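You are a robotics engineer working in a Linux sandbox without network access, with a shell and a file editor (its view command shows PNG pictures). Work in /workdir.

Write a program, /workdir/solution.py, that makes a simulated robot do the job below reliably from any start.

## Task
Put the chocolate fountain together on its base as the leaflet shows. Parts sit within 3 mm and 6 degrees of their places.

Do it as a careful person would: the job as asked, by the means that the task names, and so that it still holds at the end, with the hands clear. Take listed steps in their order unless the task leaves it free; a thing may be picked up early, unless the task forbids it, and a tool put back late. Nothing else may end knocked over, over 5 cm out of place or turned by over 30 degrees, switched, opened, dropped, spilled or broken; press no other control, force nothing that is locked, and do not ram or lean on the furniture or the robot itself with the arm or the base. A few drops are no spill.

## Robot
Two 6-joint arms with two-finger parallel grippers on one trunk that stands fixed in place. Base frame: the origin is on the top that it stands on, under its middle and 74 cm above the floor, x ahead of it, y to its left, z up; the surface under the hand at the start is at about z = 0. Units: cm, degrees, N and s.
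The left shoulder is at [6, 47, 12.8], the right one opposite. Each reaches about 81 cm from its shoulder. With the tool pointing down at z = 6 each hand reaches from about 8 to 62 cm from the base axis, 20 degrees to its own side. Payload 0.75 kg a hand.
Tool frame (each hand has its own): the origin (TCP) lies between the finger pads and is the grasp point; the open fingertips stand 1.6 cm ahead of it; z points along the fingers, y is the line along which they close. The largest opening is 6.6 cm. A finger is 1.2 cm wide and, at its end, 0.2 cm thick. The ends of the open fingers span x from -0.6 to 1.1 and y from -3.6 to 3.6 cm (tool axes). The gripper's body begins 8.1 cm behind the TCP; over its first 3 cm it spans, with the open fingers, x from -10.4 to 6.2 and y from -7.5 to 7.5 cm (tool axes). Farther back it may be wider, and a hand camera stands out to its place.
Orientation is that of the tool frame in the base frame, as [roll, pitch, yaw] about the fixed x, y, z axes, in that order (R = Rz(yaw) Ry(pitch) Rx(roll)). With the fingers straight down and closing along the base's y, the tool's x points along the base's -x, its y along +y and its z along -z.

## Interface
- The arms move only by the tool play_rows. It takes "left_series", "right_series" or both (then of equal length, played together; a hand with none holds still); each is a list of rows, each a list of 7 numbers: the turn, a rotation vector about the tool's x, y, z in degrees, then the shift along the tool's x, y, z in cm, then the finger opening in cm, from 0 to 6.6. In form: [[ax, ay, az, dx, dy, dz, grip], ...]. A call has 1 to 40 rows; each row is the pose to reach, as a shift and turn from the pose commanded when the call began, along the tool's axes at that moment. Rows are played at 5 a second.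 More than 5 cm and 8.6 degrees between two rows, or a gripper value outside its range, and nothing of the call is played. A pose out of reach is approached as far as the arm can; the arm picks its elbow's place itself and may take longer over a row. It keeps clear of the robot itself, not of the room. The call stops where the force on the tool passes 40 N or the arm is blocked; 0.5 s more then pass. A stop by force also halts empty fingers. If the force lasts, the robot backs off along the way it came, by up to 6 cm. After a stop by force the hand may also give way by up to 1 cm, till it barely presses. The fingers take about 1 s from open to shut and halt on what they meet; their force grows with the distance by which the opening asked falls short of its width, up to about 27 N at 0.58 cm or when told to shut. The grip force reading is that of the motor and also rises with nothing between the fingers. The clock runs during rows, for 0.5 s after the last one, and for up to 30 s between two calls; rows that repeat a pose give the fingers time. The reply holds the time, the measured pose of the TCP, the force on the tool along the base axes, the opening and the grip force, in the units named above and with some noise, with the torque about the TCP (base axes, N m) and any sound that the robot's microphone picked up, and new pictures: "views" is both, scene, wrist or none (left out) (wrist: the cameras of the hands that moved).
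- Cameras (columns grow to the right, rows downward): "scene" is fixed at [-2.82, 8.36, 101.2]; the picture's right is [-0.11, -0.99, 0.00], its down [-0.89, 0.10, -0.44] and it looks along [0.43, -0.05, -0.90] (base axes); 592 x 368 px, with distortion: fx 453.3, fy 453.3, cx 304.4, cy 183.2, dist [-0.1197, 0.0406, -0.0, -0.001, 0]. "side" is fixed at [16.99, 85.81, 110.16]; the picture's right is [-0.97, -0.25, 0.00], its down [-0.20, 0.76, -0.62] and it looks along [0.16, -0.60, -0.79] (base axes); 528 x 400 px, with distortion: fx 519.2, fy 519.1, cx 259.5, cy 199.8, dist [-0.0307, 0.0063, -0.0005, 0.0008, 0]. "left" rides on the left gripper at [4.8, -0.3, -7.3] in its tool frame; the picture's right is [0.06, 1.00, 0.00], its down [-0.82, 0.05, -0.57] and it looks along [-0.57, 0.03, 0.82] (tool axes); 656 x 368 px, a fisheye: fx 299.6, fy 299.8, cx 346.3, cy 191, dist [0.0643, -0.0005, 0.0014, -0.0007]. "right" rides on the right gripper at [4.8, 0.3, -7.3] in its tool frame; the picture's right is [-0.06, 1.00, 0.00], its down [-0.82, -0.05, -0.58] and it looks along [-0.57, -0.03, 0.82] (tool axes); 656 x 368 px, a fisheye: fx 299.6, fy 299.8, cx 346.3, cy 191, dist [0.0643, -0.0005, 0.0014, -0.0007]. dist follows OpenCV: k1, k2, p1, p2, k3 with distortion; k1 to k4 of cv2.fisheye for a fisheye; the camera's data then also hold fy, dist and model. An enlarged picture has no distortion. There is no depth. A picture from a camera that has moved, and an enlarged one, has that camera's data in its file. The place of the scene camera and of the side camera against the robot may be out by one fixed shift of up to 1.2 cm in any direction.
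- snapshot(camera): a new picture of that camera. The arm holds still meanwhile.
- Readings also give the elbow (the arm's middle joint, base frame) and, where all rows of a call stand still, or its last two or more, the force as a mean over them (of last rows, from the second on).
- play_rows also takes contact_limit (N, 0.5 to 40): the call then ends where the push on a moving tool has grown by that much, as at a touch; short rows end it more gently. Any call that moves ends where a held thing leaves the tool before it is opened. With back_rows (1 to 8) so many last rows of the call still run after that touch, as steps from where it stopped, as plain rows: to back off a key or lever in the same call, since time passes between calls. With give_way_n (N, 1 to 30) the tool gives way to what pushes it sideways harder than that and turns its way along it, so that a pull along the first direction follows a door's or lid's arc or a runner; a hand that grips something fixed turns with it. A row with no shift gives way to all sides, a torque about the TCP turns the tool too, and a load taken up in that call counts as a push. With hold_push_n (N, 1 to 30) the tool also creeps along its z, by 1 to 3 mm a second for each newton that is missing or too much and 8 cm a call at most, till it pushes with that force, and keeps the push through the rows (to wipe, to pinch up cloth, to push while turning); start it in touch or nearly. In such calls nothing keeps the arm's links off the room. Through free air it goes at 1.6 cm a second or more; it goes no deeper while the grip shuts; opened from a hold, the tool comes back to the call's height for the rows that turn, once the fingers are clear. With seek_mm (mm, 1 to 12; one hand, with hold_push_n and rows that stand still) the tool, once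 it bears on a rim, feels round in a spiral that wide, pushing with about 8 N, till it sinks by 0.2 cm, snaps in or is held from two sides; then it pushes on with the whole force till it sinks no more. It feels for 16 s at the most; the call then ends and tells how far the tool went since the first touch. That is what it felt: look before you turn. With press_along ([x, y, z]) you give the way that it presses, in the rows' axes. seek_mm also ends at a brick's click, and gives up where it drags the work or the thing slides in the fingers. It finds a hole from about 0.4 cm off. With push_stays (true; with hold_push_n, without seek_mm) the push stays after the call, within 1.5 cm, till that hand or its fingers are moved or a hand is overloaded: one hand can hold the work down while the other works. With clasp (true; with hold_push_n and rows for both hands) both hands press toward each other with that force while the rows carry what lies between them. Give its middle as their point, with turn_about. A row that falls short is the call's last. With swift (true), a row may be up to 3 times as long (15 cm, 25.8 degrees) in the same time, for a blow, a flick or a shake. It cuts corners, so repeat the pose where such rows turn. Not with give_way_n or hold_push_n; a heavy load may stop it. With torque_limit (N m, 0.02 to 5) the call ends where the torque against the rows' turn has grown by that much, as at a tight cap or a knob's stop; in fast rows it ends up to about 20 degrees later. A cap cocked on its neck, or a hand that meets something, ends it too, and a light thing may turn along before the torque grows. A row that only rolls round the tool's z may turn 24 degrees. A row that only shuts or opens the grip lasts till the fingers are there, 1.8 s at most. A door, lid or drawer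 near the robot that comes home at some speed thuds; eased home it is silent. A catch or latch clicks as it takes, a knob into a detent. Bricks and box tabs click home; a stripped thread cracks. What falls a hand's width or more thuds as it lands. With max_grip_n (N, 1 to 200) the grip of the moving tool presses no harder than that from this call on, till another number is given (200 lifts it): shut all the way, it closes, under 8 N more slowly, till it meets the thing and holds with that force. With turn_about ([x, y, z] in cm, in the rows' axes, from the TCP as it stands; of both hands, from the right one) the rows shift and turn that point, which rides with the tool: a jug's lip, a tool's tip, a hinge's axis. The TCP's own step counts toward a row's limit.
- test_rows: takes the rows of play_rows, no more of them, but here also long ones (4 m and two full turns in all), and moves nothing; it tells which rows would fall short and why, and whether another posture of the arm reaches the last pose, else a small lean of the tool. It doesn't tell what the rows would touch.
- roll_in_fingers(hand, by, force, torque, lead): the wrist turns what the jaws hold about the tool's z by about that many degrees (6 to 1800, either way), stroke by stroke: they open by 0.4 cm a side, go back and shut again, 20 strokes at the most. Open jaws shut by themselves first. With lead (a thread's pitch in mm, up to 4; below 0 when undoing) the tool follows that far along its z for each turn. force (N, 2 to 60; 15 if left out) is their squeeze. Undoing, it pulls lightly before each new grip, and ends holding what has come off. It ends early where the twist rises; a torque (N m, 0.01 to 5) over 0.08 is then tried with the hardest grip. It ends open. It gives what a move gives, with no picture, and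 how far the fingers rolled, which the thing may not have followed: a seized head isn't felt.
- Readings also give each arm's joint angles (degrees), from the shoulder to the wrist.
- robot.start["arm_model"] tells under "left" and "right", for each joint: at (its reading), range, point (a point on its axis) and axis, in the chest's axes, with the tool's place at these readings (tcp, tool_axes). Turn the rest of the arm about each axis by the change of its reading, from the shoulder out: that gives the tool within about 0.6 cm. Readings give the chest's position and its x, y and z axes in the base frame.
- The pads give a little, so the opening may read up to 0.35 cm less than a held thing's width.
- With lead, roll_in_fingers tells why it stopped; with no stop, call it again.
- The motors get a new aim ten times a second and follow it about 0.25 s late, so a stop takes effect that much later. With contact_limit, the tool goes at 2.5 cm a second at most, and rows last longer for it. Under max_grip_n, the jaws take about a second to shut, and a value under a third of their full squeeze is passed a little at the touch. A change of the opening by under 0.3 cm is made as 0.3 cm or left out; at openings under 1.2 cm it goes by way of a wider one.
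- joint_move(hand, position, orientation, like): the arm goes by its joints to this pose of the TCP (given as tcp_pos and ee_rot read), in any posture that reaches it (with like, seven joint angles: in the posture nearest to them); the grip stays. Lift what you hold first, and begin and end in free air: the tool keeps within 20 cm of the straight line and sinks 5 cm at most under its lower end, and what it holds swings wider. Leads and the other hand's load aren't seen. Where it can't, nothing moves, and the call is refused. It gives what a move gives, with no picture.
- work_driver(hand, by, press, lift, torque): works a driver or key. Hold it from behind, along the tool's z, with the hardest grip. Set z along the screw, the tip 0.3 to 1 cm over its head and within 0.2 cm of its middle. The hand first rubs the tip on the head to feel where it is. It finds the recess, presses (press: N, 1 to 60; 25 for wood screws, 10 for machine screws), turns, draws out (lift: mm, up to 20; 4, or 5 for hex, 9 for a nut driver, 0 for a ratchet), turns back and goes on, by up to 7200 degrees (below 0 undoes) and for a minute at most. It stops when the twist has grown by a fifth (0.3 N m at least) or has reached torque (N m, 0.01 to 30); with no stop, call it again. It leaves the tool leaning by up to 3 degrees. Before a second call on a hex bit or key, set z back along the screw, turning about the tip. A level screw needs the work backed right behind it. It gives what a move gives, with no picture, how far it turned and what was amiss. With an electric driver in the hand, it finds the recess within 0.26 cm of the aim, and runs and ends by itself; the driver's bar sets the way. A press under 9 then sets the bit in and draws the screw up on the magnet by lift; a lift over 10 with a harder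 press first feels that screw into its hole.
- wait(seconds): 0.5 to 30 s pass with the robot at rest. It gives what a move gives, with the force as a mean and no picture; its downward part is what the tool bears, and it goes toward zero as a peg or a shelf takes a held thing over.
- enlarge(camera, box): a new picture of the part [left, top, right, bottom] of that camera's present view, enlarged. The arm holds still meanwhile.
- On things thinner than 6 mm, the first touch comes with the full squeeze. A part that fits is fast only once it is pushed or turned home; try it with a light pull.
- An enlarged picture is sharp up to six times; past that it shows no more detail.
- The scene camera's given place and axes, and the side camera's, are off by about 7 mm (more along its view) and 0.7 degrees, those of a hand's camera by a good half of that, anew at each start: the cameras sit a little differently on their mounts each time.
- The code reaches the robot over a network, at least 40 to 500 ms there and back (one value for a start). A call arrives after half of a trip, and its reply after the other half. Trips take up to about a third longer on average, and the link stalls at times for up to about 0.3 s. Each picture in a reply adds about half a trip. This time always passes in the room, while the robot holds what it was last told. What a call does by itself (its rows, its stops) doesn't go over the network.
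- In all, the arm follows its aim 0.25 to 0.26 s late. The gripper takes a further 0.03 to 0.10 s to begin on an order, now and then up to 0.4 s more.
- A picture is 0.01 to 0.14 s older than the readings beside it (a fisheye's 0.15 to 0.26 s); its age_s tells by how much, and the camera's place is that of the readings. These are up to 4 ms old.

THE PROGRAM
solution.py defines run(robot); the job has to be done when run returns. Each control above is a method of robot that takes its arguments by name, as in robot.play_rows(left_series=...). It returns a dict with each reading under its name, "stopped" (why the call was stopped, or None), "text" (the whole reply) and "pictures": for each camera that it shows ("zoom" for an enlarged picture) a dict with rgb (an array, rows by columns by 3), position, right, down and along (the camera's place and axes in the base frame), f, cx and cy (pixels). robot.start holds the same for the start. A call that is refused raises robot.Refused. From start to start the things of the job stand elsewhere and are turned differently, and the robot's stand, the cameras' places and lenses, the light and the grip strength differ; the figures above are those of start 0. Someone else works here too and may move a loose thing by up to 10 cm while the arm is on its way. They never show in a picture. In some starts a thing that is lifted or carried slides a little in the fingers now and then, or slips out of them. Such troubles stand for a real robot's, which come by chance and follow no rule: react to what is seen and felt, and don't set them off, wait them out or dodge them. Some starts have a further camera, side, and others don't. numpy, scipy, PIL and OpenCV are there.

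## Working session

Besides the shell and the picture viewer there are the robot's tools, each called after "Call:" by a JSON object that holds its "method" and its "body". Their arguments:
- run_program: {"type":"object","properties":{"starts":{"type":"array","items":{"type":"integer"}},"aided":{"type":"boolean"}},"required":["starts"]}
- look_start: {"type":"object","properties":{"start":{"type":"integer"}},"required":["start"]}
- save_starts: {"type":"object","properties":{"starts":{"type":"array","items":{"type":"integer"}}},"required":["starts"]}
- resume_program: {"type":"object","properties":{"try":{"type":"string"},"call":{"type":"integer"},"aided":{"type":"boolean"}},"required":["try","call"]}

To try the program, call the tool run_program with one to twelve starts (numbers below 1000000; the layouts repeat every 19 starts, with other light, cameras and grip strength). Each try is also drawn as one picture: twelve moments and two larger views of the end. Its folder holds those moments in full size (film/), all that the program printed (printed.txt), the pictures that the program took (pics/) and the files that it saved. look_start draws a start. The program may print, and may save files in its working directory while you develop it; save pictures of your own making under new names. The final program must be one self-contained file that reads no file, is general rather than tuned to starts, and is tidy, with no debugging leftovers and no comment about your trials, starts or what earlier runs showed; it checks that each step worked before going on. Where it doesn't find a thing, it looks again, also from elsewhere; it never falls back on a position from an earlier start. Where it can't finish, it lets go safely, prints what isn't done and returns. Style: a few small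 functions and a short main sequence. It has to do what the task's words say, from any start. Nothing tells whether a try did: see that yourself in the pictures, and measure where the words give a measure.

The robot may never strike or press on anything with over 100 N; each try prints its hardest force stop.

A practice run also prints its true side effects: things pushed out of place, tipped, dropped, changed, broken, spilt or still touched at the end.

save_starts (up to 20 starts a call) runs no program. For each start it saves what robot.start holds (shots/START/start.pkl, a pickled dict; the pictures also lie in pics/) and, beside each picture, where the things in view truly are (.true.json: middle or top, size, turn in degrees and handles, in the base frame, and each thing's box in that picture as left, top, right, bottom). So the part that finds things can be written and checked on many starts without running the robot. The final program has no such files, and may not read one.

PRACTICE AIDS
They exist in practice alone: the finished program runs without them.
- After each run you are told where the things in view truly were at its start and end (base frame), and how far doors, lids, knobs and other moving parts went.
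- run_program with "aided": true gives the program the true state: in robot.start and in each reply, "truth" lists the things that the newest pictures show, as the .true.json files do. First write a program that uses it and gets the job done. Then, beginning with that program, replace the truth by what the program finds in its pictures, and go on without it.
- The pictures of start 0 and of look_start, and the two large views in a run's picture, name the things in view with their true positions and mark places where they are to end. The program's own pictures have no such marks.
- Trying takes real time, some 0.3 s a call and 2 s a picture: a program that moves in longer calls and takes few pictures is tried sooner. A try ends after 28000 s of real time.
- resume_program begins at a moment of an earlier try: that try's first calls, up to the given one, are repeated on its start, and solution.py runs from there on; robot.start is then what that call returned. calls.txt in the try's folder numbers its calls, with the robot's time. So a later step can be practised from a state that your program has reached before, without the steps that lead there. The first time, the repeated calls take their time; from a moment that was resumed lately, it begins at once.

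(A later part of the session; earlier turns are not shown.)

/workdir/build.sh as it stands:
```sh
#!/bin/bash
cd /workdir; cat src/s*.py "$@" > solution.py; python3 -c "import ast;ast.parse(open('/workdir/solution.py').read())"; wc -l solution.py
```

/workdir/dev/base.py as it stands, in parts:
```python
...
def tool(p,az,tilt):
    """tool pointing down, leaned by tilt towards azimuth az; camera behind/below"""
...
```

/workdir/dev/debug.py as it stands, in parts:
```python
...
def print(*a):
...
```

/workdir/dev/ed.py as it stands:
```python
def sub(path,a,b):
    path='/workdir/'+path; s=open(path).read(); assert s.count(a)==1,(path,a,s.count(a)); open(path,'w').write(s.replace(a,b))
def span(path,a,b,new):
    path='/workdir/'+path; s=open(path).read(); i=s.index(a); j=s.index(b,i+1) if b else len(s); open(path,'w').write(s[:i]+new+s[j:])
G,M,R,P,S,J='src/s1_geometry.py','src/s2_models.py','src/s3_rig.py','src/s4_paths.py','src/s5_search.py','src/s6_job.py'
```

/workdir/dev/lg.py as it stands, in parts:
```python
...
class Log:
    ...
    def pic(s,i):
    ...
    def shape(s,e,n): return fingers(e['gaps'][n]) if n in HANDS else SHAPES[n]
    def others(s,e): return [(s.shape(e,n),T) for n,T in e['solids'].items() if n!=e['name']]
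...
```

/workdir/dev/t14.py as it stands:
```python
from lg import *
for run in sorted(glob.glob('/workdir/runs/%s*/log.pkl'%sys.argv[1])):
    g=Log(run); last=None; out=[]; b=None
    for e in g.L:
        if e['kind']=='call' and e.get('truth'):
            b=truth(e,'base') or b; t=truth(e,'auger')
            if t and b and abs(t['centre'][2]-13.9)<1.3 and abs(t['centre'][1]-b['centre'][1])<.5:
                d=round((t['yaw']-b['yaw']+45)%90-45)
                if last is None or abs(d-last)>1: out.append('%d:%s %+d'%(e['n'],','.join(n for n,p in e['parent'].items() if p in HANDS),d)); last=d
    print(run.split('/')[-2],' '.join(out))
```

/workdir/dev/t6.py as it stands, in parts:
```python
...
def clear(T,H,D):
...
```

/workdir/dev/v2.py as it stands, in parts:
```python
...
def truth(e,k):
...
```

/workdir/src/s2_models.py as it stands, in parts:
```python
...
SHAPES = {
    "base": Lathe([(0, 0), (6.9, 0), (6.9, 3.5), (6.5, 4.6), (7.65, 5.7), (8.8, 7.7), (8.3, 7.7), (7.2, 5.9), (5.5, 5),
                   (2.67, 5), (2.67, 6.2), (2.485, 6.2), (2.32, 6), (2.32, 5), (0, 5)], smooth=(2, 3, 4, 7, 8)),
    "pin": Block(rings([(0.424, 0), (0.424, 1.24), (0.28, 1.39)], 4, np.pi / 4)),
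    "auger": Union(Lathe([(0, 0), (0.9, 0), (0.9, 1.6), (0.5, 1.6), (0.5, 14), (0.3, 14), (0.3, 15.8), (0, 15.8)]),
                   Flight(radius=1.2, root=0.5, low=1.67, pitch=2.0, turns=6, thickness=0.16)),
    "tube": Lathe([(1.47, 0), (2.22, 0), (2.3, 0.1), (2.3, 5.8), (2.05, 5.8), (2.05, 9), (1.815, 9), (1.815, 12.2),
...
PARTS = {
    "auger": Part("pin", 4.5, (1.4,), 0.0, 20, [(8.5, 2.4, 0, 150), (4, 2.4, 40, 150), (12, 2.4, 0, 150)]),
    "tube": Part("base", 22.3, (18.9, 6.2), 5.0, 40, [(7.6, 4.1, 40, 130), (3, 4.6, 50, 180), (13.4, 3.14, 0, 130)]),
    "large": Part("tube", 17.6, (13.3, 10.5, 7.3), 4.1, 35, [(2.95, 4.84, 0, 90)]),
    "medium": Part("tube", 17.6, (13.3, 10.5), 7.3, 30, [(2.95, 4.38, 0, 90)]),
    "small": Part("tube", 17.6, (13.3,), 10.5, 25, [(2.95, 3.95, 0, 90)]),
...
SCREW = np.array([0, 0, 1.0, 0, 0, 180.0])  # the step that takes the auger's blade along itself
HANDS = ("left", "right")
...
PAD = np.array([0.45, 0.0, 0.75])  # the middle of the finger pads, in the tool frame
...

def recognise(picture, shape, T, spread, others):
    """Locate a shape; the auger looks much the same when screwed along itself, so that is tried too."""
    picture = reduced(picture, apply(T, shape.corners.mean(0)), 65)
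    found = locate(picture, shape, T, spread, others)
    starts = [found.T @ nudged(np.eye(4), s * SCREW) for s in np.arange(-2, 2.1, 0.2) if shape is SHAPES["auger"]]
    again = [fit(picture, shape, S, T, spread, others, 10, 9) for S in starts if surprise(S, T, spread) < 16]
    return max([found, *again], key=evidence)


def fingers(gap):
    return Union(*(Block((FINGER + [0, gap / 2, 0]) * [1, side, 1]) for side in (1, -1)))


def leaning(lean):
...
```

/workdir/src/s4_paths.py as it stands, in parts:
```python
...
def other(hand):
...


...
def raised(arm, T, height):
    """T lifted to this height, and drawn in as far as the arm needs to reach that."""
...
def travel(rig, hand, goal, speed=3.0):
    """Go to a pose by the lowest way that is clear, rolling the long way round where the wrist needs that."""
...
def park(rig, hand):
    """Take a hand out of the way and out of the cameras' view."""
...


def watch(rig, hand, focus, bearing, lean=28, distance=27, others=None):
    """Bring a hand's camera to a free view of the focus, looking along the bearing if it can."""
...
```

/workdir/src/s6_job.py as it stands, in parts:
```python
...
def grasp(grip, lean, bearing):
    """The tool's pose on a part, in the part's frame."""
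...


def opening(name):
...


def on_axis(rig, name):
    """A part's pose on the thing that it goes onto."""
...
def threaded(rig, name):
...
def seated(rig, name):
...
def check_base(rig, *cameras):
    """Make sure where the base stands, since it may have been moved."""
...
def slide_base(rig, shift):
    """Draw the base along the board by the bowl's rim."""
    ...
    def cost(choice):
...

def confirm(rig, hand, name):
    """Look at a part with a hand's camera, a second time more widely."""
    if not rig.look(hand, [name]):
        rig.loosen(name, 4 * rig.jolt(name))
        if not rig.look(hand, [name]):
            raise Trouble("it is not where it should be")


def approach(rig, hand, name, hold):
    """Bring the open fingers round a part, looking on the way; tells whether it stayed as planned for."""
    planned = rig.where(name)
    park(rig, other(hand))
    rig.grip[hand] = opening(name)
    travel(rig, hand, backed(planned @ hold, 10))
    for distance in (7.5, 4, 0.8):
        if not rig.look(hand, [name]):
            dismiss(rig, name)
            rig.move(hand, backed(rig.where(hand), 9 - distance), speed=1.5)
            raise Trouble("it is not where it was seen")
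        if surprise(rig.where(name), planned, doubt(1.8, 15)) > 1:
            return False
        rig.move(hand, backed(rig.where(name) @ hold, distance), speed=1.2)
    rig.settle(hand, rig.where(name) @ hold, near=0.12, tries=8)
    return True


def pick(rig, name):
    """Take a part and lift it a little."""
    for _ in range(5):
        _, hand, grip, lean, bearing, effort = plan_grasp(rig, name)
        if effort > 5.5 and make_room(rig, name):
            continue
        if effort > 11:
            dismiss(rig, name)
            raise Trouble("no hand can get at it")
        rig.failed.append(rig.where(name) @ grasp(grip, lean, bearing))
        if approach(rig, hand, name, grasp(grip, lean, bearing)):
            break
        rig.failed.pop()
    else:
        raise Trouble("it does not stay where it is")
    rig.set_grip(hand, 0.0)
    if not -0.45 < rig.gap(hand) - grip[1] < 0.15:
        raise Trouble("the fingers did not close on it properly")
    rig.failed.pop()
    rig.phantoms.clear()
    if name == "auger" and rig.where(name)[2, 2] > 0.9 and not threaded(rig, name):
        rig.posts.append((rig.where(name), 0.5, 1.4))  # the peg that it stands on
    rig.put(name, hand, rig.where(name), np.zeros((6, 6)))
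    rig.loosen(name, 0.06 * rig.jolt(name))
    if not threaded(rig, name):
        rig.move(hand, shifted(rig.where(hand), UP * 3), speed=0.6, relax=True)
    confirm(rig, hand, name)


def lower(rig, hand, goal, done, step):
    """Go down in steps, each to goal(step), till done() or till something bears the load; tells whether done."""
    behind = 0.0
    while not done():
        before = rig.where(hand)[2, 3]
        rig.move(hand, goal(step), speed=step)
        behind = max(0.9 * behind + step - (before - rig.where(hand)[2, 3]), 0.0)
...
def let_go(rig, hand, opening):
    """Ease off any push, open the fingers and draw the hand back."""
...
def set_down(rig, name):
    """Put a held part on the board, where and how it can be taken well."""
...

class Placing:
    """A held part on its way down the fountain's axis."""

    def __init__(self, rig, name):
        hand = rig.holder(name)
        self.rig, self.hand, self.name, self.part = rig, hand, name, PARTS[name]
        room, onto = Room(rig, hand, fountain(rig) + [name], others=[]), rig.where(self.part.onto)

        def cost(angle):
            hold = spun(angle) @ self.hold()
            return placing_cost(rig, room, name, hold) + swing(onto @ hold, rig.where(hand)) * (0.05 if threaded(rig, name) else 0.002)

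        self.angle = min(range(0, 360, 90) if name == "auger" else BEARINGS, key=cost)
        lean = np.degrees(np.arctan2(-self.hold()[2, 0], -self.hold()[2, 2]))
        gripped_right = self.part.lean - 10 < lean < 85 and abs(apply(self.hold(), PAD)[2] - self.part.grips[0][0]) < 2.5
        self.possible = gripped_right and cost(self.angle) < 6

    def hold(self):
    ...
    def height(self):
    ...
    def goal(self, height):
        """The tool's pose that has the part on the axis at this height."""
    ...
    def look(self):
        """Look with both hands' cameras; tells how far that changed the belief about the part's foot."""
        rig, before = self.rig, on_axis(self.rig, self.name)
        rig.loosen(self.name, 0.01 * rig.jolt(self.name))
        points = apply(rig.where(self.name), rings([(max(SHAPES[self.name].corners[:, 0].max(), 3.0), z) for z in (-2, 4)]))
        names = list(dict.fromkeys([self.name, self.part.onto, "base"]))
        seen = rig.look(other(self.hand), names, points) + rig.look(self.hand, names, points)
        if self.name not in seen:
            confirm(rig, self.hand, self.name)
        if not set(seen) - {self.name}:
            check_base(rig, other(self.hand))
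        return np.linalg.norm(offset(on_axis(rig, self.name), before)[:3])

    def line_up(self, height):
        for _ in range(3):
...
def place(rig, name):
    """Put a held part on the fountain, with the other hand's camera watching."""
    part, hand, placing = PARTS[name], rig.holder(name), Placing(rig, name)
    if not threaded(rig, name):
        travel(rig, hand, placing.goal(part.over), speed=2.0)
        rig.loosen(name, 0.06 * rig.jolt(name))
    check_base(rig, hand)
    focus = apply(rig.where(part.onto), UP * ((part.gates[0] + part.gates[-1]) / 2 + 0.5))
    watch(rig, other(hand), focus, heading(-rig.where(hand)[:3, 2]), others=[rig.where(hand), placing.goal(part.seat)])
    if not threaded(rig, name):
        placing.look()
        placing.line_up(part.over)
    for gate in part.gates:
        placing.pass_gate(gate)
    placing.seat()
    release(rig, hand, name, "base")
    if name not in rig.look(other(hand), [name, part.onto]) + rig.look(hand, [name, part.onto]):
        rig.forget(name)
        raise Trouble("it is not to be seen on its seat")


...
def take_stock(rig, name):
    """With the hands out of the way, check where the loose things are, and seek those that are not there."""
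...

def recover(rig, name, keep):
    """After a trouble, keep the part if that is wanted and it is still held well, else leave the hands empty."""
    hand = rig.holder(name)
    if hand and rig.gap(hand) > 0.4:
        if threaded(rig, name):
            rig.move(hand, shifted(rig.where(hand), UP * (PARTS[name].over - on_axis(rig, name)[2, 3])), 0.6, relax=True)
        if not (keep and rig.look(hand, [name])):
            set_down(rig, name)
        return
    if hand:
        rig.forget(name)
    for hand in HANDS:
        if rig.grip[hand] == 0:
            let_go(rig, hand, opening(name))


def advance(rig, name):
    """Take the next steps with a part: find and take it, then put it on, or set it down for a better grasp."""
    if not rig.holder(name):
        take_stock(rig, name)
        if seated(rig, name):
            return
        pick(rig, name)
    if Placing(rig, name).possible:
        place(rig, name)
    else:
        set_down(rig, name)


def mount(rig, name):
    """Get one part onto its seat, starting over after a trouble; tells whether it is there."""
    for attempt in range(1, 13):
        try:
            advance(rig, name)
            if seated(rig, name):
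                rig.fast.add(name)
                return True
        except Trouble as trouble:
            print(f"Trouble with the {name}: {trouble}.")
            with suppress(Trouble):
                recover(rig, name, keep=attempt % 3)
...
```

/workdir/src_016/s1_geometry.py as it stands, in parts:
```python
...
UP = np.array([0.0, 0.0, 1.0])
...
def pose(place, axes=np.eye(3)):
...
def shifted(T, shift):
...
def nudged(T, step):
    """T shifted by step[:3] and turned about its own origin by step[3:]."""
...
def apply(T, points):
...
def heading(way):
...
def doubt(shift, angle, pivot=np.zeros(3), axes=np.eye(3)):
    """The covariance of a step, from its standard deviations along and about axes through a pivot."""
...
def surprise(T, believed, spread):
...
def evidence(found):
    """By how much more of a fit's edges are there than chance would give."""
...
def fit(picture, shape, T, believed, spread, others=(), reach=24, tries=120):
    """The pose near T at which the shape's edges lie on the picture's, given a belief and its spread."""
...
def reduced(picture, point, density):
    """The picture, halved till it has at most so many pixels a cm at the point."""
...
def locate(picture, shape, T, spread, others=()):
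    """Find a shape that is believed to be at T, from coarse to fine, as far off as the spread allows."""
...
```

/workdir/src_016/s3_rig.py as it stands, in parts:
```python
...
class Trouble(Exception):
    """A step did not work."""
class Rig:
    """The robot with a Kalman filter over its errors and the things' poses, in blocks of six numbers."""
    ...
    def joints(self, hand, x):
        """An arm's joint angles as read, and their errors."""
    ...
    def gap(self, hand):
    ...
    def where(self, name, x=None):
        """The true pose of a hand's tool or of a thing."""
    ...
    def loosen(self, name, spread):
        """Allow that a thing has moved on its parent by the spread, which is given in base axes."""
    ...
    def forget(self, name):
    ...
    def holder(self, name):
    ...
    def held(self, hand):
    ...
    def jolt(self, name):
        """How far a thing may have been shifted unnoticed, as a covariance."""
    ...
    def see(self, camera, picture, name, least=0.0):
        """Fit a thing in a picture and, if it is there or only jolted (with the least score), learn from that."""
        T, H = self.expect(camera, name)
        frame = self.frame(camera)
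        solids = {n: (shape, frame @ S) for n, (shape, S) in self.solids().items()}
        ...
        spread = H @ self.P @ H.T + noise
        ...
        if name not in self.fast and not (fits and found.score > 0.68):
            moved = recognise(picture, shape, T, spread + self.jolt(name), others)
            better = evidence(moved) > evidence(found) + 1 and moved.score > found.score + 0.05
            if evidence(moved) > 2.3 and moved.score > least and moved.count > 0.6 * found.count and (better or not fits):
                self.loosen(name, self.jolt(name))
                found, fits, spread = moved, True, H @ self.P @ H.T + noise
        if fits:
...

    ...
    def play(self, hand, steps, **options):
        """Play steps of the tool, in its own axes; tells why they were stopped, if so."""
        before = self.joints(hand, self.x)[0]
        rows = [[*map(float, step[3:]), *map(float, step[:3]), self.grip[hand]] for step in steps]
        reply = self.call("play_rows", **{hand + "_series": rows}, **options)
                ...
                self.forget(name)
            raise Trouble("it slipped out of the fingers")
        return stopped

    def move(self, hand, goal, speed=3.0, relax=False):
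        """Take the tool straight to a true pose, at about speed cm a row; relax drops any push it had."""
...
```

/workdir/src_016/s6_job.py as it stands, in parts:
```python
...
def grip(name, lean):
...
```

```bash
cd /workdir/dev; cat > t17.py <<'EOF'
from lg import *
import collections
S=collections.defaultdict(list)
for run in sorted(glob.glob('/workdir/runs/01[6-9]*/log.pkl')):
    g=Log(run)
    for e in g.L:
        if e['kind']=='see' and e['stack'].endswith('pick/confirm/look'): S[e['name']].append(round(float(e['fit'][2]),2))
for k,v in S.items(): print(k,len(v),sorted(v)[:7],np.median(v))
EOF
python3 t17.py; cat > t18.py <<'EOF'
from lg import *
import time
def recog(picture, shape, T, spread, others):
    picture = reduced(picture, apply(T, shape.corners.mean(0)), 65)
    found = locate(picture, shape, T, spread, others)
    starts = [found.T @ nudged(np.eye(4), s * SCREW) for s in np.arange(-4, 4.1, 0.2) if shape is SHAPES["auger"]]
    again = [fit(picture, shape, S, T, spread, others, 10, 9) for S in starts if surprise(S, T, spread) < 16]
    return max([found, *again], key=evidence)
nm=sys.argv[1]; t0=time.time()
for run in sorted(glob.glob('/workdir/runs/01[89]*/log.pkl')):
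    g=Log(run)
    e=next((e for e in g.L if e['kind']=='see' and e['stack'].endswith('pick/confirm/look') and e['name']==nm),None)
    if not e: continue
    p=g.pic(e['pic']); T0=e['fit'][0] if 'start41' not in run or nm=='auger' else e['T']@pose(-UP*3.2); tool=e['solids'][e['camera']]; out=[]
    for d in (0,1.2,2,3.2):
        T=T0@pose(UP*d); screw=np.kron(np.eye(2),T[:3,:3])@SCREW*.4*(nm=='auger')
        J=doubt(0,[0,0,15*(nm=='auger')],axes=T[:3,:3])+np.outer(screw,screw)+doubt([.7,.3,.7],[3,8,3],apply(tool,PAD)-T[:3,3],tool[:3,:3])
        W=0.06*J+doubt(.05,.3)+ (J+doubt([0,0,1.6],0,axes=T[:3,:3]))
        a=recog(p,SHAPES[nm],T,0.06*J+doubt(.05,.3),g.others(e)); b=recog(p,SHAPES[nm],T,W,g.others(e))
        out.append('%.2f/%.1f>%.2f/%.1f e%.1f'%(a.score,evidence(a),b.score,evidence(b),(np.linalg.inv(T0)@b.T)[2,3]))
    print(run.split('/')[-2],' | '.join(out),flush=True)
print(time.time()-t0)
EOF
(python3 t18.py auger > /tmp/a.txt & python3 t18.py tube > /tmp/b.txt; wait); cat /tmp/a.txt /tmp/b.txt
```

```text
auger 27 [0.51, 0.51, 0.51, 0.54, 0.54, 0.54, 0.54] 0.58
tube 33 [0.41, 0.5, 0.54, 0.54, 0.55, 0.55, 0.56] 0.67
large 25 [0.56, 0.56, 0.58, 0.58, 0.6, 0.6, 0.61] 0.67
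medium 24 [0.55, 0.58, 0.59, 0.6, 0.6, 0.6, 0.61] 0.65
small 24 [0.55, 0.55, 0.56, 0.57, 0.58, 0.58, 0.59] 0.61
guide 24 [0.41, 0.48, 0.5, 0.55, 0.56, 0.56, 0.56] 0.695
crown 26 [0.56, 0.56, 0.57, 0.57, 0.59, 0.59, 0.6] 0.63
018_start19 0.56/6.4>0.56/6.4 e-0.0 | 0.49/4.9>0.55/6.4 e-0.0 | 0.50/5.0>0.55/6.3 e0.0 | 0.47/4.4>0.56/6.4 e-0.0
018_start28 0.54/6.1>0.54/6.2 e0.0 | 0.48/4.7>0.54/6.2 e0.0 | 0.49/4.9>0.54/6.1 e0.0 | 0.46/4.2>0.54/6.2 e0.0
018_start30 0.56/6.5>0.57/6.6 e-0.0 | 0.56/6.4>0.56/6.5 e-0.0 | 0.48/4.7>0.56/6.5 e-0.0 | 0.46/4.0>0.57/6.6 e-0.0
018_start31 0.60/7.4>0.60/7.4 e-0.0 | 0.60/7.4>0.61/7.5 e-0.0 | 0.53/5.8>0.61/7.4 e0.0 | 0.47/4.3>0.60/7.4 e0.1
018_start32 0.65/8.8>0.65/8.8 e-0.0 | 0.44/3.7>0.65/8.8 e-0.0 | 0.59/7.4>0.65/8.8 e-0.0 | 0.54/6.2>0.65/8.8 e-0.0
018_start34 0.67/8.7>0.67/8.7 e-0.0 | 0.66/8.6>0.67/8.8 e0.0 | 0.56/6.4>0.67/8.8 e0.0 | 0.55/6.2>0.67/8.7 e0.0
018_start35 0.57/6.8>0.57/6.8 e0.0 | 0.34/1.5>0.57/6.8 e0.0 | 0.50/5.2>0.57/6.8 e-0.0 | 0.47/4.5>0.57/6.8 e0.0
018_start36 0.53/5.7>0.53/5.7 e0.0 | 0.54/5.8>0.53/5.8 e-0.0 | 0.45/3.8>0.54/5.8 e-0.0 | 0.43/3.4>0.53/5.7 e0.0
019_start19 0.55/6.3>0.55/6.3 e-0.0 | 0.42/3.3>0.55/6.3 e-0.0 | 0.51/5.2>0.56/6.4 e0.1 | 0.46/4.2>0.55/6.3 e-0.0
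019_start30 0.50/5.0>0.50/5.0 e-0.1 | 0.50/5.0>0.51/5.3 e-0.0 | 0.44/3.7>0.50/5.0 e-0.1 | 0.20/-1.9>0.50/5.0 e-0.1
019_start37 0.55/6.5>0.55/6.5 e0.0 | 0.45/4.2>0.55/6.5 e-0.0 | 0.48/4.9>0.55/6.5 e0.0 | 0.46/2.9>0.57/4.8 e-0.0
019_start39 0.61/7.5>0.61/7.5 e-0.0 | 0.54/6.1>0.61/7.5 e-0.0 | 0.54/6.2>0.61/7.5 e0.0 | 0.57/4.9>0.65/6.0 e0.0
019_start40 0.53/5.8>0.54/5.8 e0.0 | 0.47/4.3>0.53/5.8 e0.0 | 0.47/4.3>0.53/5.8 e0.0 | 0.47/4.2>0.53/5.6 e0.0
019_start41 0.55/6.1>0.55/6.1 e0.0 | 0.54/6.0>0.55/6.1 e0.0 | 0.47/4.5>0.55/6.1 e0.0 | 0.43/3.5>0.56/6.3 e-0.0
133.60038805007935
018_start19 0.66/7.1>0.66/7.0 e-0.0 | 0.31/0.5>0.66/7.1 e-0.0 | 0.23/-0.8>0.24/-0.7 e2.2 | 0.22/-1.0>0.24/-0.6 e1.6
018_start28 0.64/6.7>0.64/6.7 e-0.0 | 0.27/-0.1>0.64/6.7 e-0.0 | 0.22/-1.0>0.64/6.6 e-0.0 | 0.18/-1.6>0.64/6.7 e-0.0
018_start31 0.68/8.0>0.68/8.0 e-0.0 | 0.26/-0.3>0.68/8.0 e0.0 | 0.28/0.0>0.68/8.0 e0.0 | 0.28/0.0>0.68/8.0 e-0.0
018_start32 0.63/7.1>0.63/7.1 e-0.0 | 0.29/0.1>0.63/7.1 e-0.0 | 0.25/-0.5>0.63/7.1 e-0.0 | 0.40/2.1>0.63/7.1 e-0.0
018_start34 0.57/5.8>0.57/5.7 e-0.0 | 0.21/-1.3>0.57/5.7 e0.0 | 0.19/-1.5>0.21/-1.3 e-0.6 | 0.22/-0.9>0.21/-1.2 e-0.6
018_start35 0.59/5.9>0.59/5.9 e-0.0 | 0.25/-0.6>0.59/5.9 e-0.0 | 0.22/-1.0>0.59/5.8 e-0.0 | 0.25/-0.5>0.59/5.9 e-0.0
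018_start36 0.66/7.6>0.66/7.6 e-0.0 | 0.32/0.8>0.66/7.6 e-0.0 | 0.23/-0.8>0.66/7.6 e-0.0 | 0.35/1.3>0.66/7.6 e-0.0
019_start19 0.66/7.0>0.66/7.1 e0.0 | 0.30/0.4>0.23/-0.7 e2.1 | 0.25/-0.5>0.25/-0.4 e2.1 | 0.23/-0.8>0.29/0.1 e1.1
019_start30 0.52/5.2>0.53/5.3 e-0.0 | 0.23/-1.0>0.52/5.2 e0.0 | 0.18/-2.0>0.53/5.3 e-0.0 | 0.30/0.4>0.53/5.3 e-0.0
019_start37 0.68/7.8>0.68/7.9 e-0.0 | 0.27/-0.1>0.68/7.9 e-0.0 | 0.28/0.1>0.68/7.8 e-0.0 | 0.31/0.6>0.68/7.9 e-0.0
019_start39 0.71/8.9>0.71/8.9 e-0.0 | 0.30/0.4>0.71/8.9 e-0.0 | 0.27/-0.2>0.45/3.0 e3.0 | 0.38/1.8>0.71/8.9 e0.0
019_start40 0.49/4.2>0.49/4.3 e-0.0 | 0.21/-1.1>0.50/4.3 e0.0 | 0.24/-0.7>0.50/4.3 e-0.0 | 0.24/-0.7>0.50/4.3 e-0.0
019_start41 0.54/5.3>0.54/5.3 e0.3 | 0.54/5.2>0.55/5.4 e0.3 | 0.15/-2.4>0.55/5.3 e0.3 | 0.25/-0.5>0.55/5.4 e0.3
29.957403421401978
```

```bash
cd /workdir/dev; cat > t19.py <<'EOF'
from lg import *
w=lambda a:(a+45)%90-45
for run in sorted(glob.glob('/workdir/runs/01[6-9]*/log.pkl')):
    g=Log(run); b=None; out=[]
    for e in g.L:
        if e['kind']=='call' and e.get('truth'):
            b=truth(e,'base') or b; t=truth(e,'auger'); S=e['state']
            if t and 'auger' in S and 'pin' in S:
                y=lambda n:heading(S[n][:3,0])
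                if e['parent']['auger'] in HANDS:
                    z=(np.linalg.inv(S['pin'])@S['auger'])[2,3]
                    if 1.7<z<2.4 and abs(S['auger'][1,3]-S['pin'][1,3])<1: gate='at gate: pin %+.1f auger %+.1f true %+.1f'%(w(y('pin')-b['yaw']),w(y('auger')-t['yaw']),w(t['yaw']-b['yaw']))
                    end='seat: auger %+.1f true %+.1f'%(w(y('auger')-t['yaw']),w(t['yaw']-b['yaw']))
                elif e['parent']['auger']=='base' and 'take_stock' in e['stack']:
                    print(run.split('/')[-2],gate,'|',end,'| after: auger %+.1f true %+.1f'%(w(y('auger')-t['yaw']),w(t['yaw']-b['yaw'])),'base yaw',b['yaw']); break
EOF
python3 t19.py
```

```text
016_start10 at gate: pin -0.5 auger -0.0 true -1.0 | seat: auger -0.8 true +0.0 | after: auger +0.3 true -1.0 base yaw -90.0
016_start11 at gate: pin +1.4 auger +1.4 true +1.0 | seat: auger +1.9 true -1.0 | after: auger +0.7 true +0.0 base yaw -79.0
016_start29 at gate: pin -0.3 auger +0.9 true -1.0 | seat: auger -1.6 true +0.0 | after: auger +0.4 true -1.0 base yaw -90.0
016_start5 at gate: pin -0.4 auger +0.7 true -1.0 | seat: auger +1.1 true -2.0 | after: auger +0.2 true -1.0 base yaw -90.0
016_start9 at gate: pin +0.1 auger +2.5 true -2.0 | seat: auger +0.5 true -2.0 | after: auger +0.2 true -2.0 base yaw -176.0
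017_start18 at gate: pin -0.7 auger +2.3 true -3.0 | seat: auger +2.5 true -3.0 | after: auger +1.8 true -3.0 base yaw -110.0
017_start20 at gate: pin +0.3 auger -0.7 true +1.0 | seat: auger -0.7 true +0.0 | after: auger -0.4 true +0.0 base yaw 91.0
017_start22 at gate: pin +0.6 auger +1.0 true -3.0 | seat: auger -0.8 true +0.0 | after: auger -0.2 true +0.0 base yaw -91.0
017_start24 at gate: pin +0.1 auger +0.8 true -1.0 | seat: auger +1.4 true -2.0 | after: auger +0.9 true -2.0 base yaw -90.0
017_start25 at gate: pin -0.5 auger +1.1 true -2.0 | seat: auger +0.6 true -1.0 | after: auger +0.8 true -1.0 base yaw -17.0
017_start26 at gate: pin +0.1 auger +0.2 true -1.0 | seat: auger -0.2 true +0.0 | after: auger -0.4 true +0.0 base yaw 100.0
018_start19 at gate: pin +0.2 auger +1.1 true -1.0 | seat: auger -1.1 true -1.0 | after: auger -1.1 true -1.0 base yaw -88.0
018_start28 at gate: pin +0.1 auger +3.9 true -5.0 | seat: auger +5.2 true -3.0 | after: auger +1.9 true -3.0 base yaw -176.0
018_start31 at gate: pin -1.2 auger +3.0 true -4.0 | seat: auger +2.6 true -4.0 | after: auger +1.1 true -4.0 base yaw -87.0
018_start32 at gate: pin +0.4 auger +1.1 true -1.0 | seat: auger +1.4 true -2.0 | after: auger +0.3 true -2.0 base yaw -89.0
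018_start34 at gate: pin +0.2 auger +3.2 true -3.0 | seat: auger +1.9 true -2.0 | after: auger +1.8 true -2.0 base yaw -173.0
018_start35 at gate: pin -0.7 auger -0.7 true +0.0 | seat: auger -0.1 true -1.0 | after: auger +0.0 true -1.0 base yaw -92.0
018_start36 at gate: pin -0.4 auger +0.8 true +0.0 | seat: auger -0.4 true +0.0 | after: auger -0.7 true +0.0 base yaw 14.0
019_start19 at gate: pin +0.4 auger +3.3 true -3.0 | seat: auger +4.3 true -4.0 | after: auger +1.5 true -4.0 base yaw -88.0
019_start30 at gate: pin +1.2 auger +3.4 true -2.0 | seat: auger +1.3 true -2.0 | after: auger +0.7 true -2.0 base yaw -79.0
019_start37 at gate: pin -0.7 auger +0.6 true -3.0 | seat: auger +2.4 true -2.0 | after: auger +0.3 true -2.0 base yaw -110.0
019_start39 at gate: pin +0.1 auger +0.2 true +0.0 | seat: auger +0.6 true -1.0 | after: auger +1.0 true -1.0 base yaw 91.0
019_start40 at gate: pin -0.5 auger +1.2 true -3.0 | seat: auger +0.9 true -2.0 | after: auger +1.0 true -2.0 base yaw -88.0
019_start41 at gate: pin -0.2 auger +1.0 true -1.0 | seat: auger +0.4 true -1.0 | after: auger +0.4 true -1.0 base yaw -91.0
```

```bash
cd /workdir/dev; python3 - <<'EOF'
from lg import *
for run in ('019_start40','018_start31','017_start20'):
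  g=Log(run); last=None; print(run)
  for e in g.L:
    if e['kind']=='call' and e.get('truth') and e['parent'].get('auger')=='base':
        t=truth(e,'auger')
        if t and t['yaw']!=last: print('  ',e['n'],e['stack'][-40:],[n for n,p in e['parent'].items() if p in HANDS],t['yaw'],t['tilt'],t['centre']); last=t['yaw']
        if t: n=e['n']
  print('   last seen',n)
EOF
python3 lg.py 019_start40 405 455 call | cut -c1-150 | tail -22
```

```text
019_start40
   100 mount/advance/place/release/let_go/move [] -90.0 1 [34.5, 9.7, 13.9]
   271 ount/advance/place/seat/lower/lower/move ['large'] -94.0 0 [34.4, 9.9, 13.9]
   last seen 511
018_start31
   103 mount/advance/place/release/let_go/move [] -91.0 3 [35.5, 13.9, 13.9]
   192 nt/advance/place/release/let_go/set_grip [] -92.0 0 [35.3, 14.2, 13.9]
   last seen 583
017_start20
   143 mount/advance/place/release/let_go/move [] -89.0 0 [31.2, 10.4, 13.9]
   215 advance/place/pass_gate/lower/lower/move ['tube'] -88.0 0 [31.1, 10.5, 13.9]
   368 nt/advance/place/release/let_go/set_grip [] -87.0 0 [31.1, 10.5, 13.9]
   592 mount/advance/place/pass_gate/feel ['guide'] -88.0 1 [31.2, 10.5, 13.9]
   last seen 660
421 L /advance/pick/set_grip r2  c[0.00 0.00 0.00] p[33.24 23.27 3.41] F[2 -1 5] g3.05  
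422 L ount/advance/pick/move r9  c[0.35 -0.28 4.24] p[33.16 23.40 6.52] F[1 -1 -3] g3.05 gui[-13.64 -1.20 -2.02] t0.6 
424 L ance/place/travel/move r12 c[-0.98 -0.55 20.58] p[33.04 23.54 27.29] F[-2 1 -2] g3.05 gui[-13.65 -1.27 18.80] t1.0 
425 L ance/place/travel/move r9  c[4.94 -12.89 -3.27] p[34.43 9.59 25.28] F[-4 2 -2] g3.05 gui[0.23 0.11 16.79] t1.1 
427 R lace/watch/travel/move r23 c[-53.11 2.15 -6.96] p[30.06 -4.61 30.01] F[-2 -3 -2] g6.15  
430 L ce/line_up/settle/move r3  c[-0.44 0.79 1.56] p[34.31 9.93 26.12] F[4 -4 1] g3.05 gui[-0.13 0.01 17.65] t0.2 
431 L ce/line_up/settle/move r3  c[0.18 -0.47 -0.94] p[34.26 9.92 26.01] F[-3 3 -3] g3.05 gui[-0.12 -0.04 17.54] t0.1 
432 L ce/line_up/settle/move r2  c[0.03 -0.12 0.06] p[34.22 9.70 26.04] F[-4 3 -3] g3.05 gui[0.08 -0.07 17.57] t0.2 
435 L _gate/lower/lower/move r2  c[-0.11 0.53 0.18] p[34.35 9.92 25.48] F[5 -4 2] g3.05 gui[-0.10 0.05 17.01] t0.1 
436 L te/line_up/settle/move r2  c[-0.16 -0.18 -0.63] p[34.36 9.80 25.14] F[3 -2 2] g3.05 gui[0.03 0.07 16.67] t0.3 
437 L te/line_up/settle/move r2  c[-0.05 0.03 -0.26] p[34.23 9.78 24.71] F[4 -4 2] g3.05 gui[0.05 -0.08 16.24] t0.2 
438 L te/line_up/settle/move r2  c[0.24 0.01 0.34] p[34.23 9.84 25.10] F[1 0 -2] g3.05 gui[-0.01 -0.07 16.63] t0.1 
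441 L _gate/lower/lower/move r5  c[0.12 -0.01 -1.04] p[34.24 9.76 24.68] F[2 -2 2] g3.05 gui[0.05 -0.05 16.21] t0.1 
442 L _gate/lower/lower/move r4  c[0.14 0.01 -0.63] p[34.24 9.81 24.50] F[1 -1 2] g3.05 gui[-0.01 -0.05 16.04] t0.1 
443 L _gate/lower/lower/move r2  c[0.01 0.04 -0.04] p[34.26 9.80 24.47] F[1 -1 1] g3.05 gui[-0.00 -0.03 16.01] t0.0 
444 L _gate/lower/lower/move r3  c[0.04 -0.01 -0.33] p[34.30 9.77 24.11] F[0 -2 1] g3.05 gui[0.03 0.01 15.65] t0.1 
445 L _gate/lower/lower/move r2  c[-0.06 0.07 -0.03] p[34.38 9.83 23.63] F[2 -0 1] g3.05 gui[-0.04 0.09 15.17] t0.1 
448 L te/line_up/settle/move r2  c[-0.19 -0.25 0.78] p[34.30 9.81 24.02] F[-2 1 -1] g3.05 gui[-0.03 0.02 15.51] t0.2 
451 L _gate/lower/lower/move r4  c[-0.02 0.13 -0.65] p[34.34 9.76 23.67] F[3 -1 1] g3.05 gui[0.06 0.05 15.19] t0.2 
452 L _gate/lower/lower/move r2  c[-0.02 0.13 -0.04] p[34.29 9.75 23.28] F[4 -3 2] g3.05 gui[0.07 -0.01 14.80] t0.1 
453 L _gate/lower/lower/move r2  c[0.02 0.09 -0.19] p[34.32 9.83 23.04] F[4 -4 2] g3.05 gui[-0.01 0.01 14.56] t0.1 
454 L _gate/lower/lower/move r3  c[-0.09 -0.06 -0.30] p[34.31 9.85 22.86] F[3 -2 4] g3.05 gui[-0.03 0.02 14.39] t0.2 
```

```bash
cd /workdir/dev; cp -r ../src ../src_019; cat > /tmp/e9.py <<'EOF'
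from ed import *
sub(M,"low=1.67,","low=1.662,")
span(M,"def recognise(","def fingers","""def recognise(picture, shape, T, spread, others):
    \"\"\"Locate a shape; auger and tube look much the same when moved along themselves, so that is tried too.\"\"\"
    picture = reduced(picture, apply(T, shape.corners.mean(0)), 65)
    found, starts = locate(picture, shape, T, spread, others), []
    if shape is SHAPES["auger"]:
        starts = [(found.T @ nudged(np.eye(4), s * SCREW), 10, 9) for s in np.arange(-4, 4.1, 0.2)]
    if shape is SHAPES["tube"]:
        starts = [(T @ pose(UP * s), 24, 40) for s in np.arange(-4.2, 4.3, 0.4)]
    again = [fit(picture, shape, S, T, spread, others, *effort) for S, *effort in starts if surprise(S, T, spread) < 16]
    return max([found, *again], key=evidence)


""")
sub(R,"""            moved = recognise(picture, shape, T, spread + self.jolt(name), others)
""","""            slide = doubt([0, 0, 0.1 * shape.corners[:, 2].max() * bool(self.holder(name))], 0, axes=T[:3, :3])
            moved = recognise(picture, shape, T, spread + self.jolt(name) + slide, others)
""")
sub(R,"""                self.loosen(name, self.jolt(name))
                found, fits""","""                self.loosen(name, self.jolt(name) + slide)
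                found, fits""")
sub(R,"""        before = self.joints(hand, self.x)[0]
        rows =""","""        before, gap = self.joints(hand, self.x)[0], self.gap(hand)
        rows =""")
sub(R,"""            raise Trouble("it slipped out of the fingers")
""","""            raise Trouble("it slipped out of the fingers")
        if self.held(hand) and abs(self.gap(hand) - gap) > 0.25:
            raise Trouble("it slid in the fingers")
""")
span(J,"def confirm(","def approach","""def confirm(rig, hand, name):
    \"\"\"Look at a held part with that hand's camera, and more widely if it is not clearly there.\"\"\"
    if not rig.look(hand, [name], least=0.47):
        rig.loosen(name, 4 * rig.jolt(name))
        if not rig.look(hand, [name]):
            raise Trouble("it is not where it should be")


""")
sub(J,"""        if not set(seen) - {self.name}:
            check_base(rig, other(self.hand))
""","""        if not set(seen) - {self.name}:
            check_base(rig, other(self.hand))
        if self.name == "tube" and self.height() > 15:
            check_auger(rig, other(self.hand), self.hand)
""")
sub(J,"""class Placing:
""",'''def check_auger(rig, *cameras):
    """Make sure that the auger, which is easily knocked over, still stands on its pin."""
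    rig.loosen("auger", doubt(0.02, [2, 2, 3]))
    if not (any(rig.look(camera, ["auger"], least=0.4) for camera in (*cameras, *rig.fixed)) and seated(rig, "auger")):
        rig.fast.remove("auger")
        rig.forget("auger")
        raise Trouble("the auger has come off its seat")


class Placing:
''')
span(J,"    if not threaded(rig, name):\n        travel(rig, hand, placing.goal(part.over)","    for gate in part.gates:","""    if not threaded(rig, name):
        above = placing.goal(part.over)
        travel(rig, hand, raised(rig.arms[hand], above, above[2, 3] + 2.5), speed=2.0)
        rig.loosen(name, 0.06 * rig.jolt(name))
    check_base(rig, hand)
    focus = apply(rig.where(part.onto), UP * ((part.gates[0] + part.gates[-1]) / 2 + 0.5))
    watch(rig, other(hand), focus, heading(-rig.where(hand)[:3, 2]), others=[rig.where(hand), placing.goal(part.seat)])
    placing.look()
    if not threaded(rig, name):
        placing.line_up(part.over)
""")
span(J,"def recover(rig, name, keep):",None,'''def recover(rig, name, keep):
    """After a trouble, keep the part if that is wanted and it is still held well, else leave the hands empty."""
    hand = rig.holder(name)
    if hand and rig.gap(hand) > 0.4:
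        if threaded(rig, name):
            rig.move(hand, shifted(rig.where(hand), UP * (PARTS[name].over - on_axis(rig, name)[2, 3])), 0.6, relax=True)
        with suppress(Trouble):
            confirm(rig, hand, name)
            if keep:
                return
        set_down(rig, name)
        return
    if hand:
        rig.forget(name)
    for hand in HANDS:
        if rig.grip[hand] == 0 and not rig.held(hand):
            let_go(rig, hand, opening(name))


def empty_hands(rig, but=None):
    for name in PARTS:
        if rig.holder(name) and name != but:
            set_down(rig, name)


def advance(rig, name):
    """Take the next steps with a part: find and take it, then put it on, or set it down for a better grasp."""
    empty_hands(rig, but=name)
    if not rig.holder(name):
        take_stock(rig, name)
        if seated(rig, name):
            return
        pick(rig, name)
    if Placing(rig, name).possible:
        place(rig, name)
    else:
        set_down(rig, name)


def unmounted(rig):
    return [name for name in PARTS if name not in rig.fast]


def assemble(rig):
    """Put the parts on in their order, starting over with a part after a trouble."""
    attempts = dict.fromkeys(PARTS, 0)
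    while unmounted(rig) and max(attempts.values()) < 14:
        name = unmounted(rig)[0]
        attempts[name] += 1
        try:
            advance(rig, name)
            if seated(rig, name):
                rig.fast.add(name)
                attempts[name] = 0
        except Trouble as trouble:
            print(f"Trouble with the {name}: {trouble}.")
            with suppress(Trouble):
                recover(rig, name, keep=attempts[name] % 3)


def tidy_up(rig):
    """Leave nothing in the hands, the base where it stood and the hands clear."""
    for _ in range(3):
        with suppress(Trouble):
            empty_hands(rig)
            if np.linalg.norm(rig.slid) > 2:
                slide_base(rig, -rig.slid)
    for hand in HANDS:
        with suppress(Trouble):
            park(rig, hand)


def run(robot):
    rig = Rig(robot)
    for hand in HANDS:
        rig.see(hand, dict(robot.start["pictures"][hand]), hand)
    assemble(rig)
    tidy_up(rig)
    print("Not put on: " + ", ".join(unmounted(rig)) if unmounted(rig) else "The fountain is assembled.")
''')
sub(J,"""        gripped_right = self.part.lean - 10 < lean < 85 and abs(apply(self.hold(), PAD)[2] - self.part.grips[0][0]) < 2.5
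        self.possible = gripped_right and cost(self.angle) < 6""","""        height, width = self.part.grips[0][:2]
        gripped_right = abs(apply(self.hold(), PAD)[2] - height) < 2 and abs(rig.gap(hand) + 0.12 - width) < 0.33
        self.possible = gripped_right and self.part.lean - 10 < lean < 85 and cost(self.angle) < 6""")
EOF
PYTHONPATH=. python3 /tmp/e9.py; sed -i 's/^def recog(picture.*/def recog(*a): return recognise(*a)\ndef _old(picture, shape, T, spread, others):/' t18.py; python3 t18.py tube | cut -c1-150; python3 - <<'EOF'
from lg import *
import collections
S=collections.defaultdict(list)
for run in sorted(glob.glob('/workdir/runs/01[6-9]*/log.pkl')):
    g=Log(run)
    for e in g.L:
        if e['kind']=='call' and e['call']=='play_rows':
            for n,h in e['parent'].items():
                if h in HANDS and e[h+'_finger_gap']>.3: S[n].append(e[h+'_finger_gap'])
for k,v in S.items(): print(k,PARTS[k].grips[0][1],np.percentile(v,[0,1,5,50,95,99,100]))
EOF
```

```text
018_start19 0.66/7.1>0.66/7.1 e-0.0 | 0.31/0.6>0.66/7.1 e-0.0 | 0.26/-0.3>0.66/7.1 e-0.0 | 0.22/-1.0>0.66/7.1 e-0.0
018_start28 0.64/6.7>0.64/6.7 e-0.0 | 0.28/0.0>0.64/6.7 e-0.0 | 0.26/-0.3>0.64/6.6 e-0.0 | 0.20/-1.3>0.64/6.7 e-0.0
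018_start31 0.68/8.0>0.68/8.0 e0.0 | 0.29/0.1>0.68/8.0 e0.0 | 0.28/0.0>0.68/8.0 e0.0 | 0.29/0.2>0.68/8.0 e0.0
018_start32 0.63/7.1>0.63/7.1 e-0.0 | 0.29/0.2>0.63/7.1 e-0.0 | 0.30/0.3>0.63/7.1 e-0.0 | 0.40/2.1>0.63/7.1 e-0.0
018_start34 0.57/5.8>0.57/5.8 e-0.0 | 0.24/-0.7>0.57/5.8 e-0.0 | 0.20/-1.4>0.57/5.8 e-0.0 | 0.22/-0.9>0.57/5.8 e0.0
018_start35 0.59/5.9>0.59/5.9 e-0.0 | 0.25/-0.6>0.59/5.9 e-0.0 | 0.24/-0.7>0.59/5.9 e-0.0 | 0.28/0.0>0.59/5.9 e-0.0
018_start36 0.66/7.6>0.66/7.6 e-0.0 | 0.32/0.8>0.66/7.6 e-0.0 | 0.30/0.3>0.66/7.6 e-0.0 | 0.36/1.3>0.66/7.6 e-0.0
019_start19 0.66/7.1>0.66/7.1 e0.0 | 0.31/0.5>0.66/7.1 e0.0 | 0.29/0.2>0.66/7.1 e0.0 | 0.23/-0.8>0.66/7.1 e0.0
019_start30 0.56/6.0>0.54/5.5 e-0.0 | 0.26/-0.4>0.53/5.4 e-0.0 | 0.19/-1.9>0.53/5.5 e-0.0 | 0.33/0.9>0.54/5.5 e-0.0
019_start37 0.68/7.9>0.68/7.9 e-0.0 | 0.30/0.5>0.68/7.9 e-0.0 | 0.31/0.5>0.68/7.9 e-0.0 | 0.32/0.7>0.68/7.9 e-0.0
019_start39 0.71/8.9>0.71/8.9 e-0.0 | 0.30/0.5>0.71/8.9 e-0.0 | 0.30/0.3>0.71/8.8 e-0.0 | 0.38/1.8>0.71/8.9 e0.0
019_start40 0.50/4.3>0.50/4.3 e0.0 | 0.24/-0.6>0.50/4.3 e0.0 | 0.24/-0.7>0.50/4.3 e0.0 | 0.24/-0.7>0.50/4.3 e-0.0
019_start41 0.54/5.3>0.54/5.3 e0.3 | 0.54/5.2>0.55/5.4 e0.3 | 0.16/-2.4>0.55/5.3 e0.3 | 0.26/-0.4>0.55/5.4 e0.3
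62.1426727771759
auger 2.4 [2.26 2.26 2.27 2.29 2.3  2.3  2.3 ]
tube 4.1 [1.82 3.53 3.98 4.01 4.06 4.06 4.07]
large 4.84 [0.48 4.71 4.72 4.78 4.8  4.81 4.81]
medium 4.38 [4.05 4.05 4.25 4.3  4.33 4.34 4.34]
small 3.95 [3.54  3.81  3.818 3.85  3.88  3.89  3.89 ]
guide 3.16 [2.94 2.94 2.94 3.01 3.07 3.07 3.07]
crown 5.8 [1.44 5.61 5.62 5.69 5.72 5.73 5.73]
```

```bash
cd /workdir/dev; python3 fake.py 0 10 | cut -c1-220; cd ..; ./build.sh dev/debug.py; rm -rf runs/00[1-9]_* runs/01[0-5]_*; du -sh runs
```

```text
0 393 |aug L20@8.5 e0.0 |tub R60@7.6 e1.1 |lar L35@2.95 e0.0 |med R45@2.95 e0.4 |sma R50@2.95 e0.2 |gui L30@1.7 e0.0 |cro L25@3.1 e0.0
10 442 |aug L20@8.5 e0.0 |tub L55@7.6 e0.5 |lar L35@2.95 e0.4 |med R45@2.95 e0.3 |sma R45@2.95 e0.2 |gui L60@1.7 e36.0 L45@1.7 e2.0 |cro R25@3.1 e0.0 slid[  0. -14.   0.] back
47.56400752067566
1550 solution.py
3.7G	runs
```

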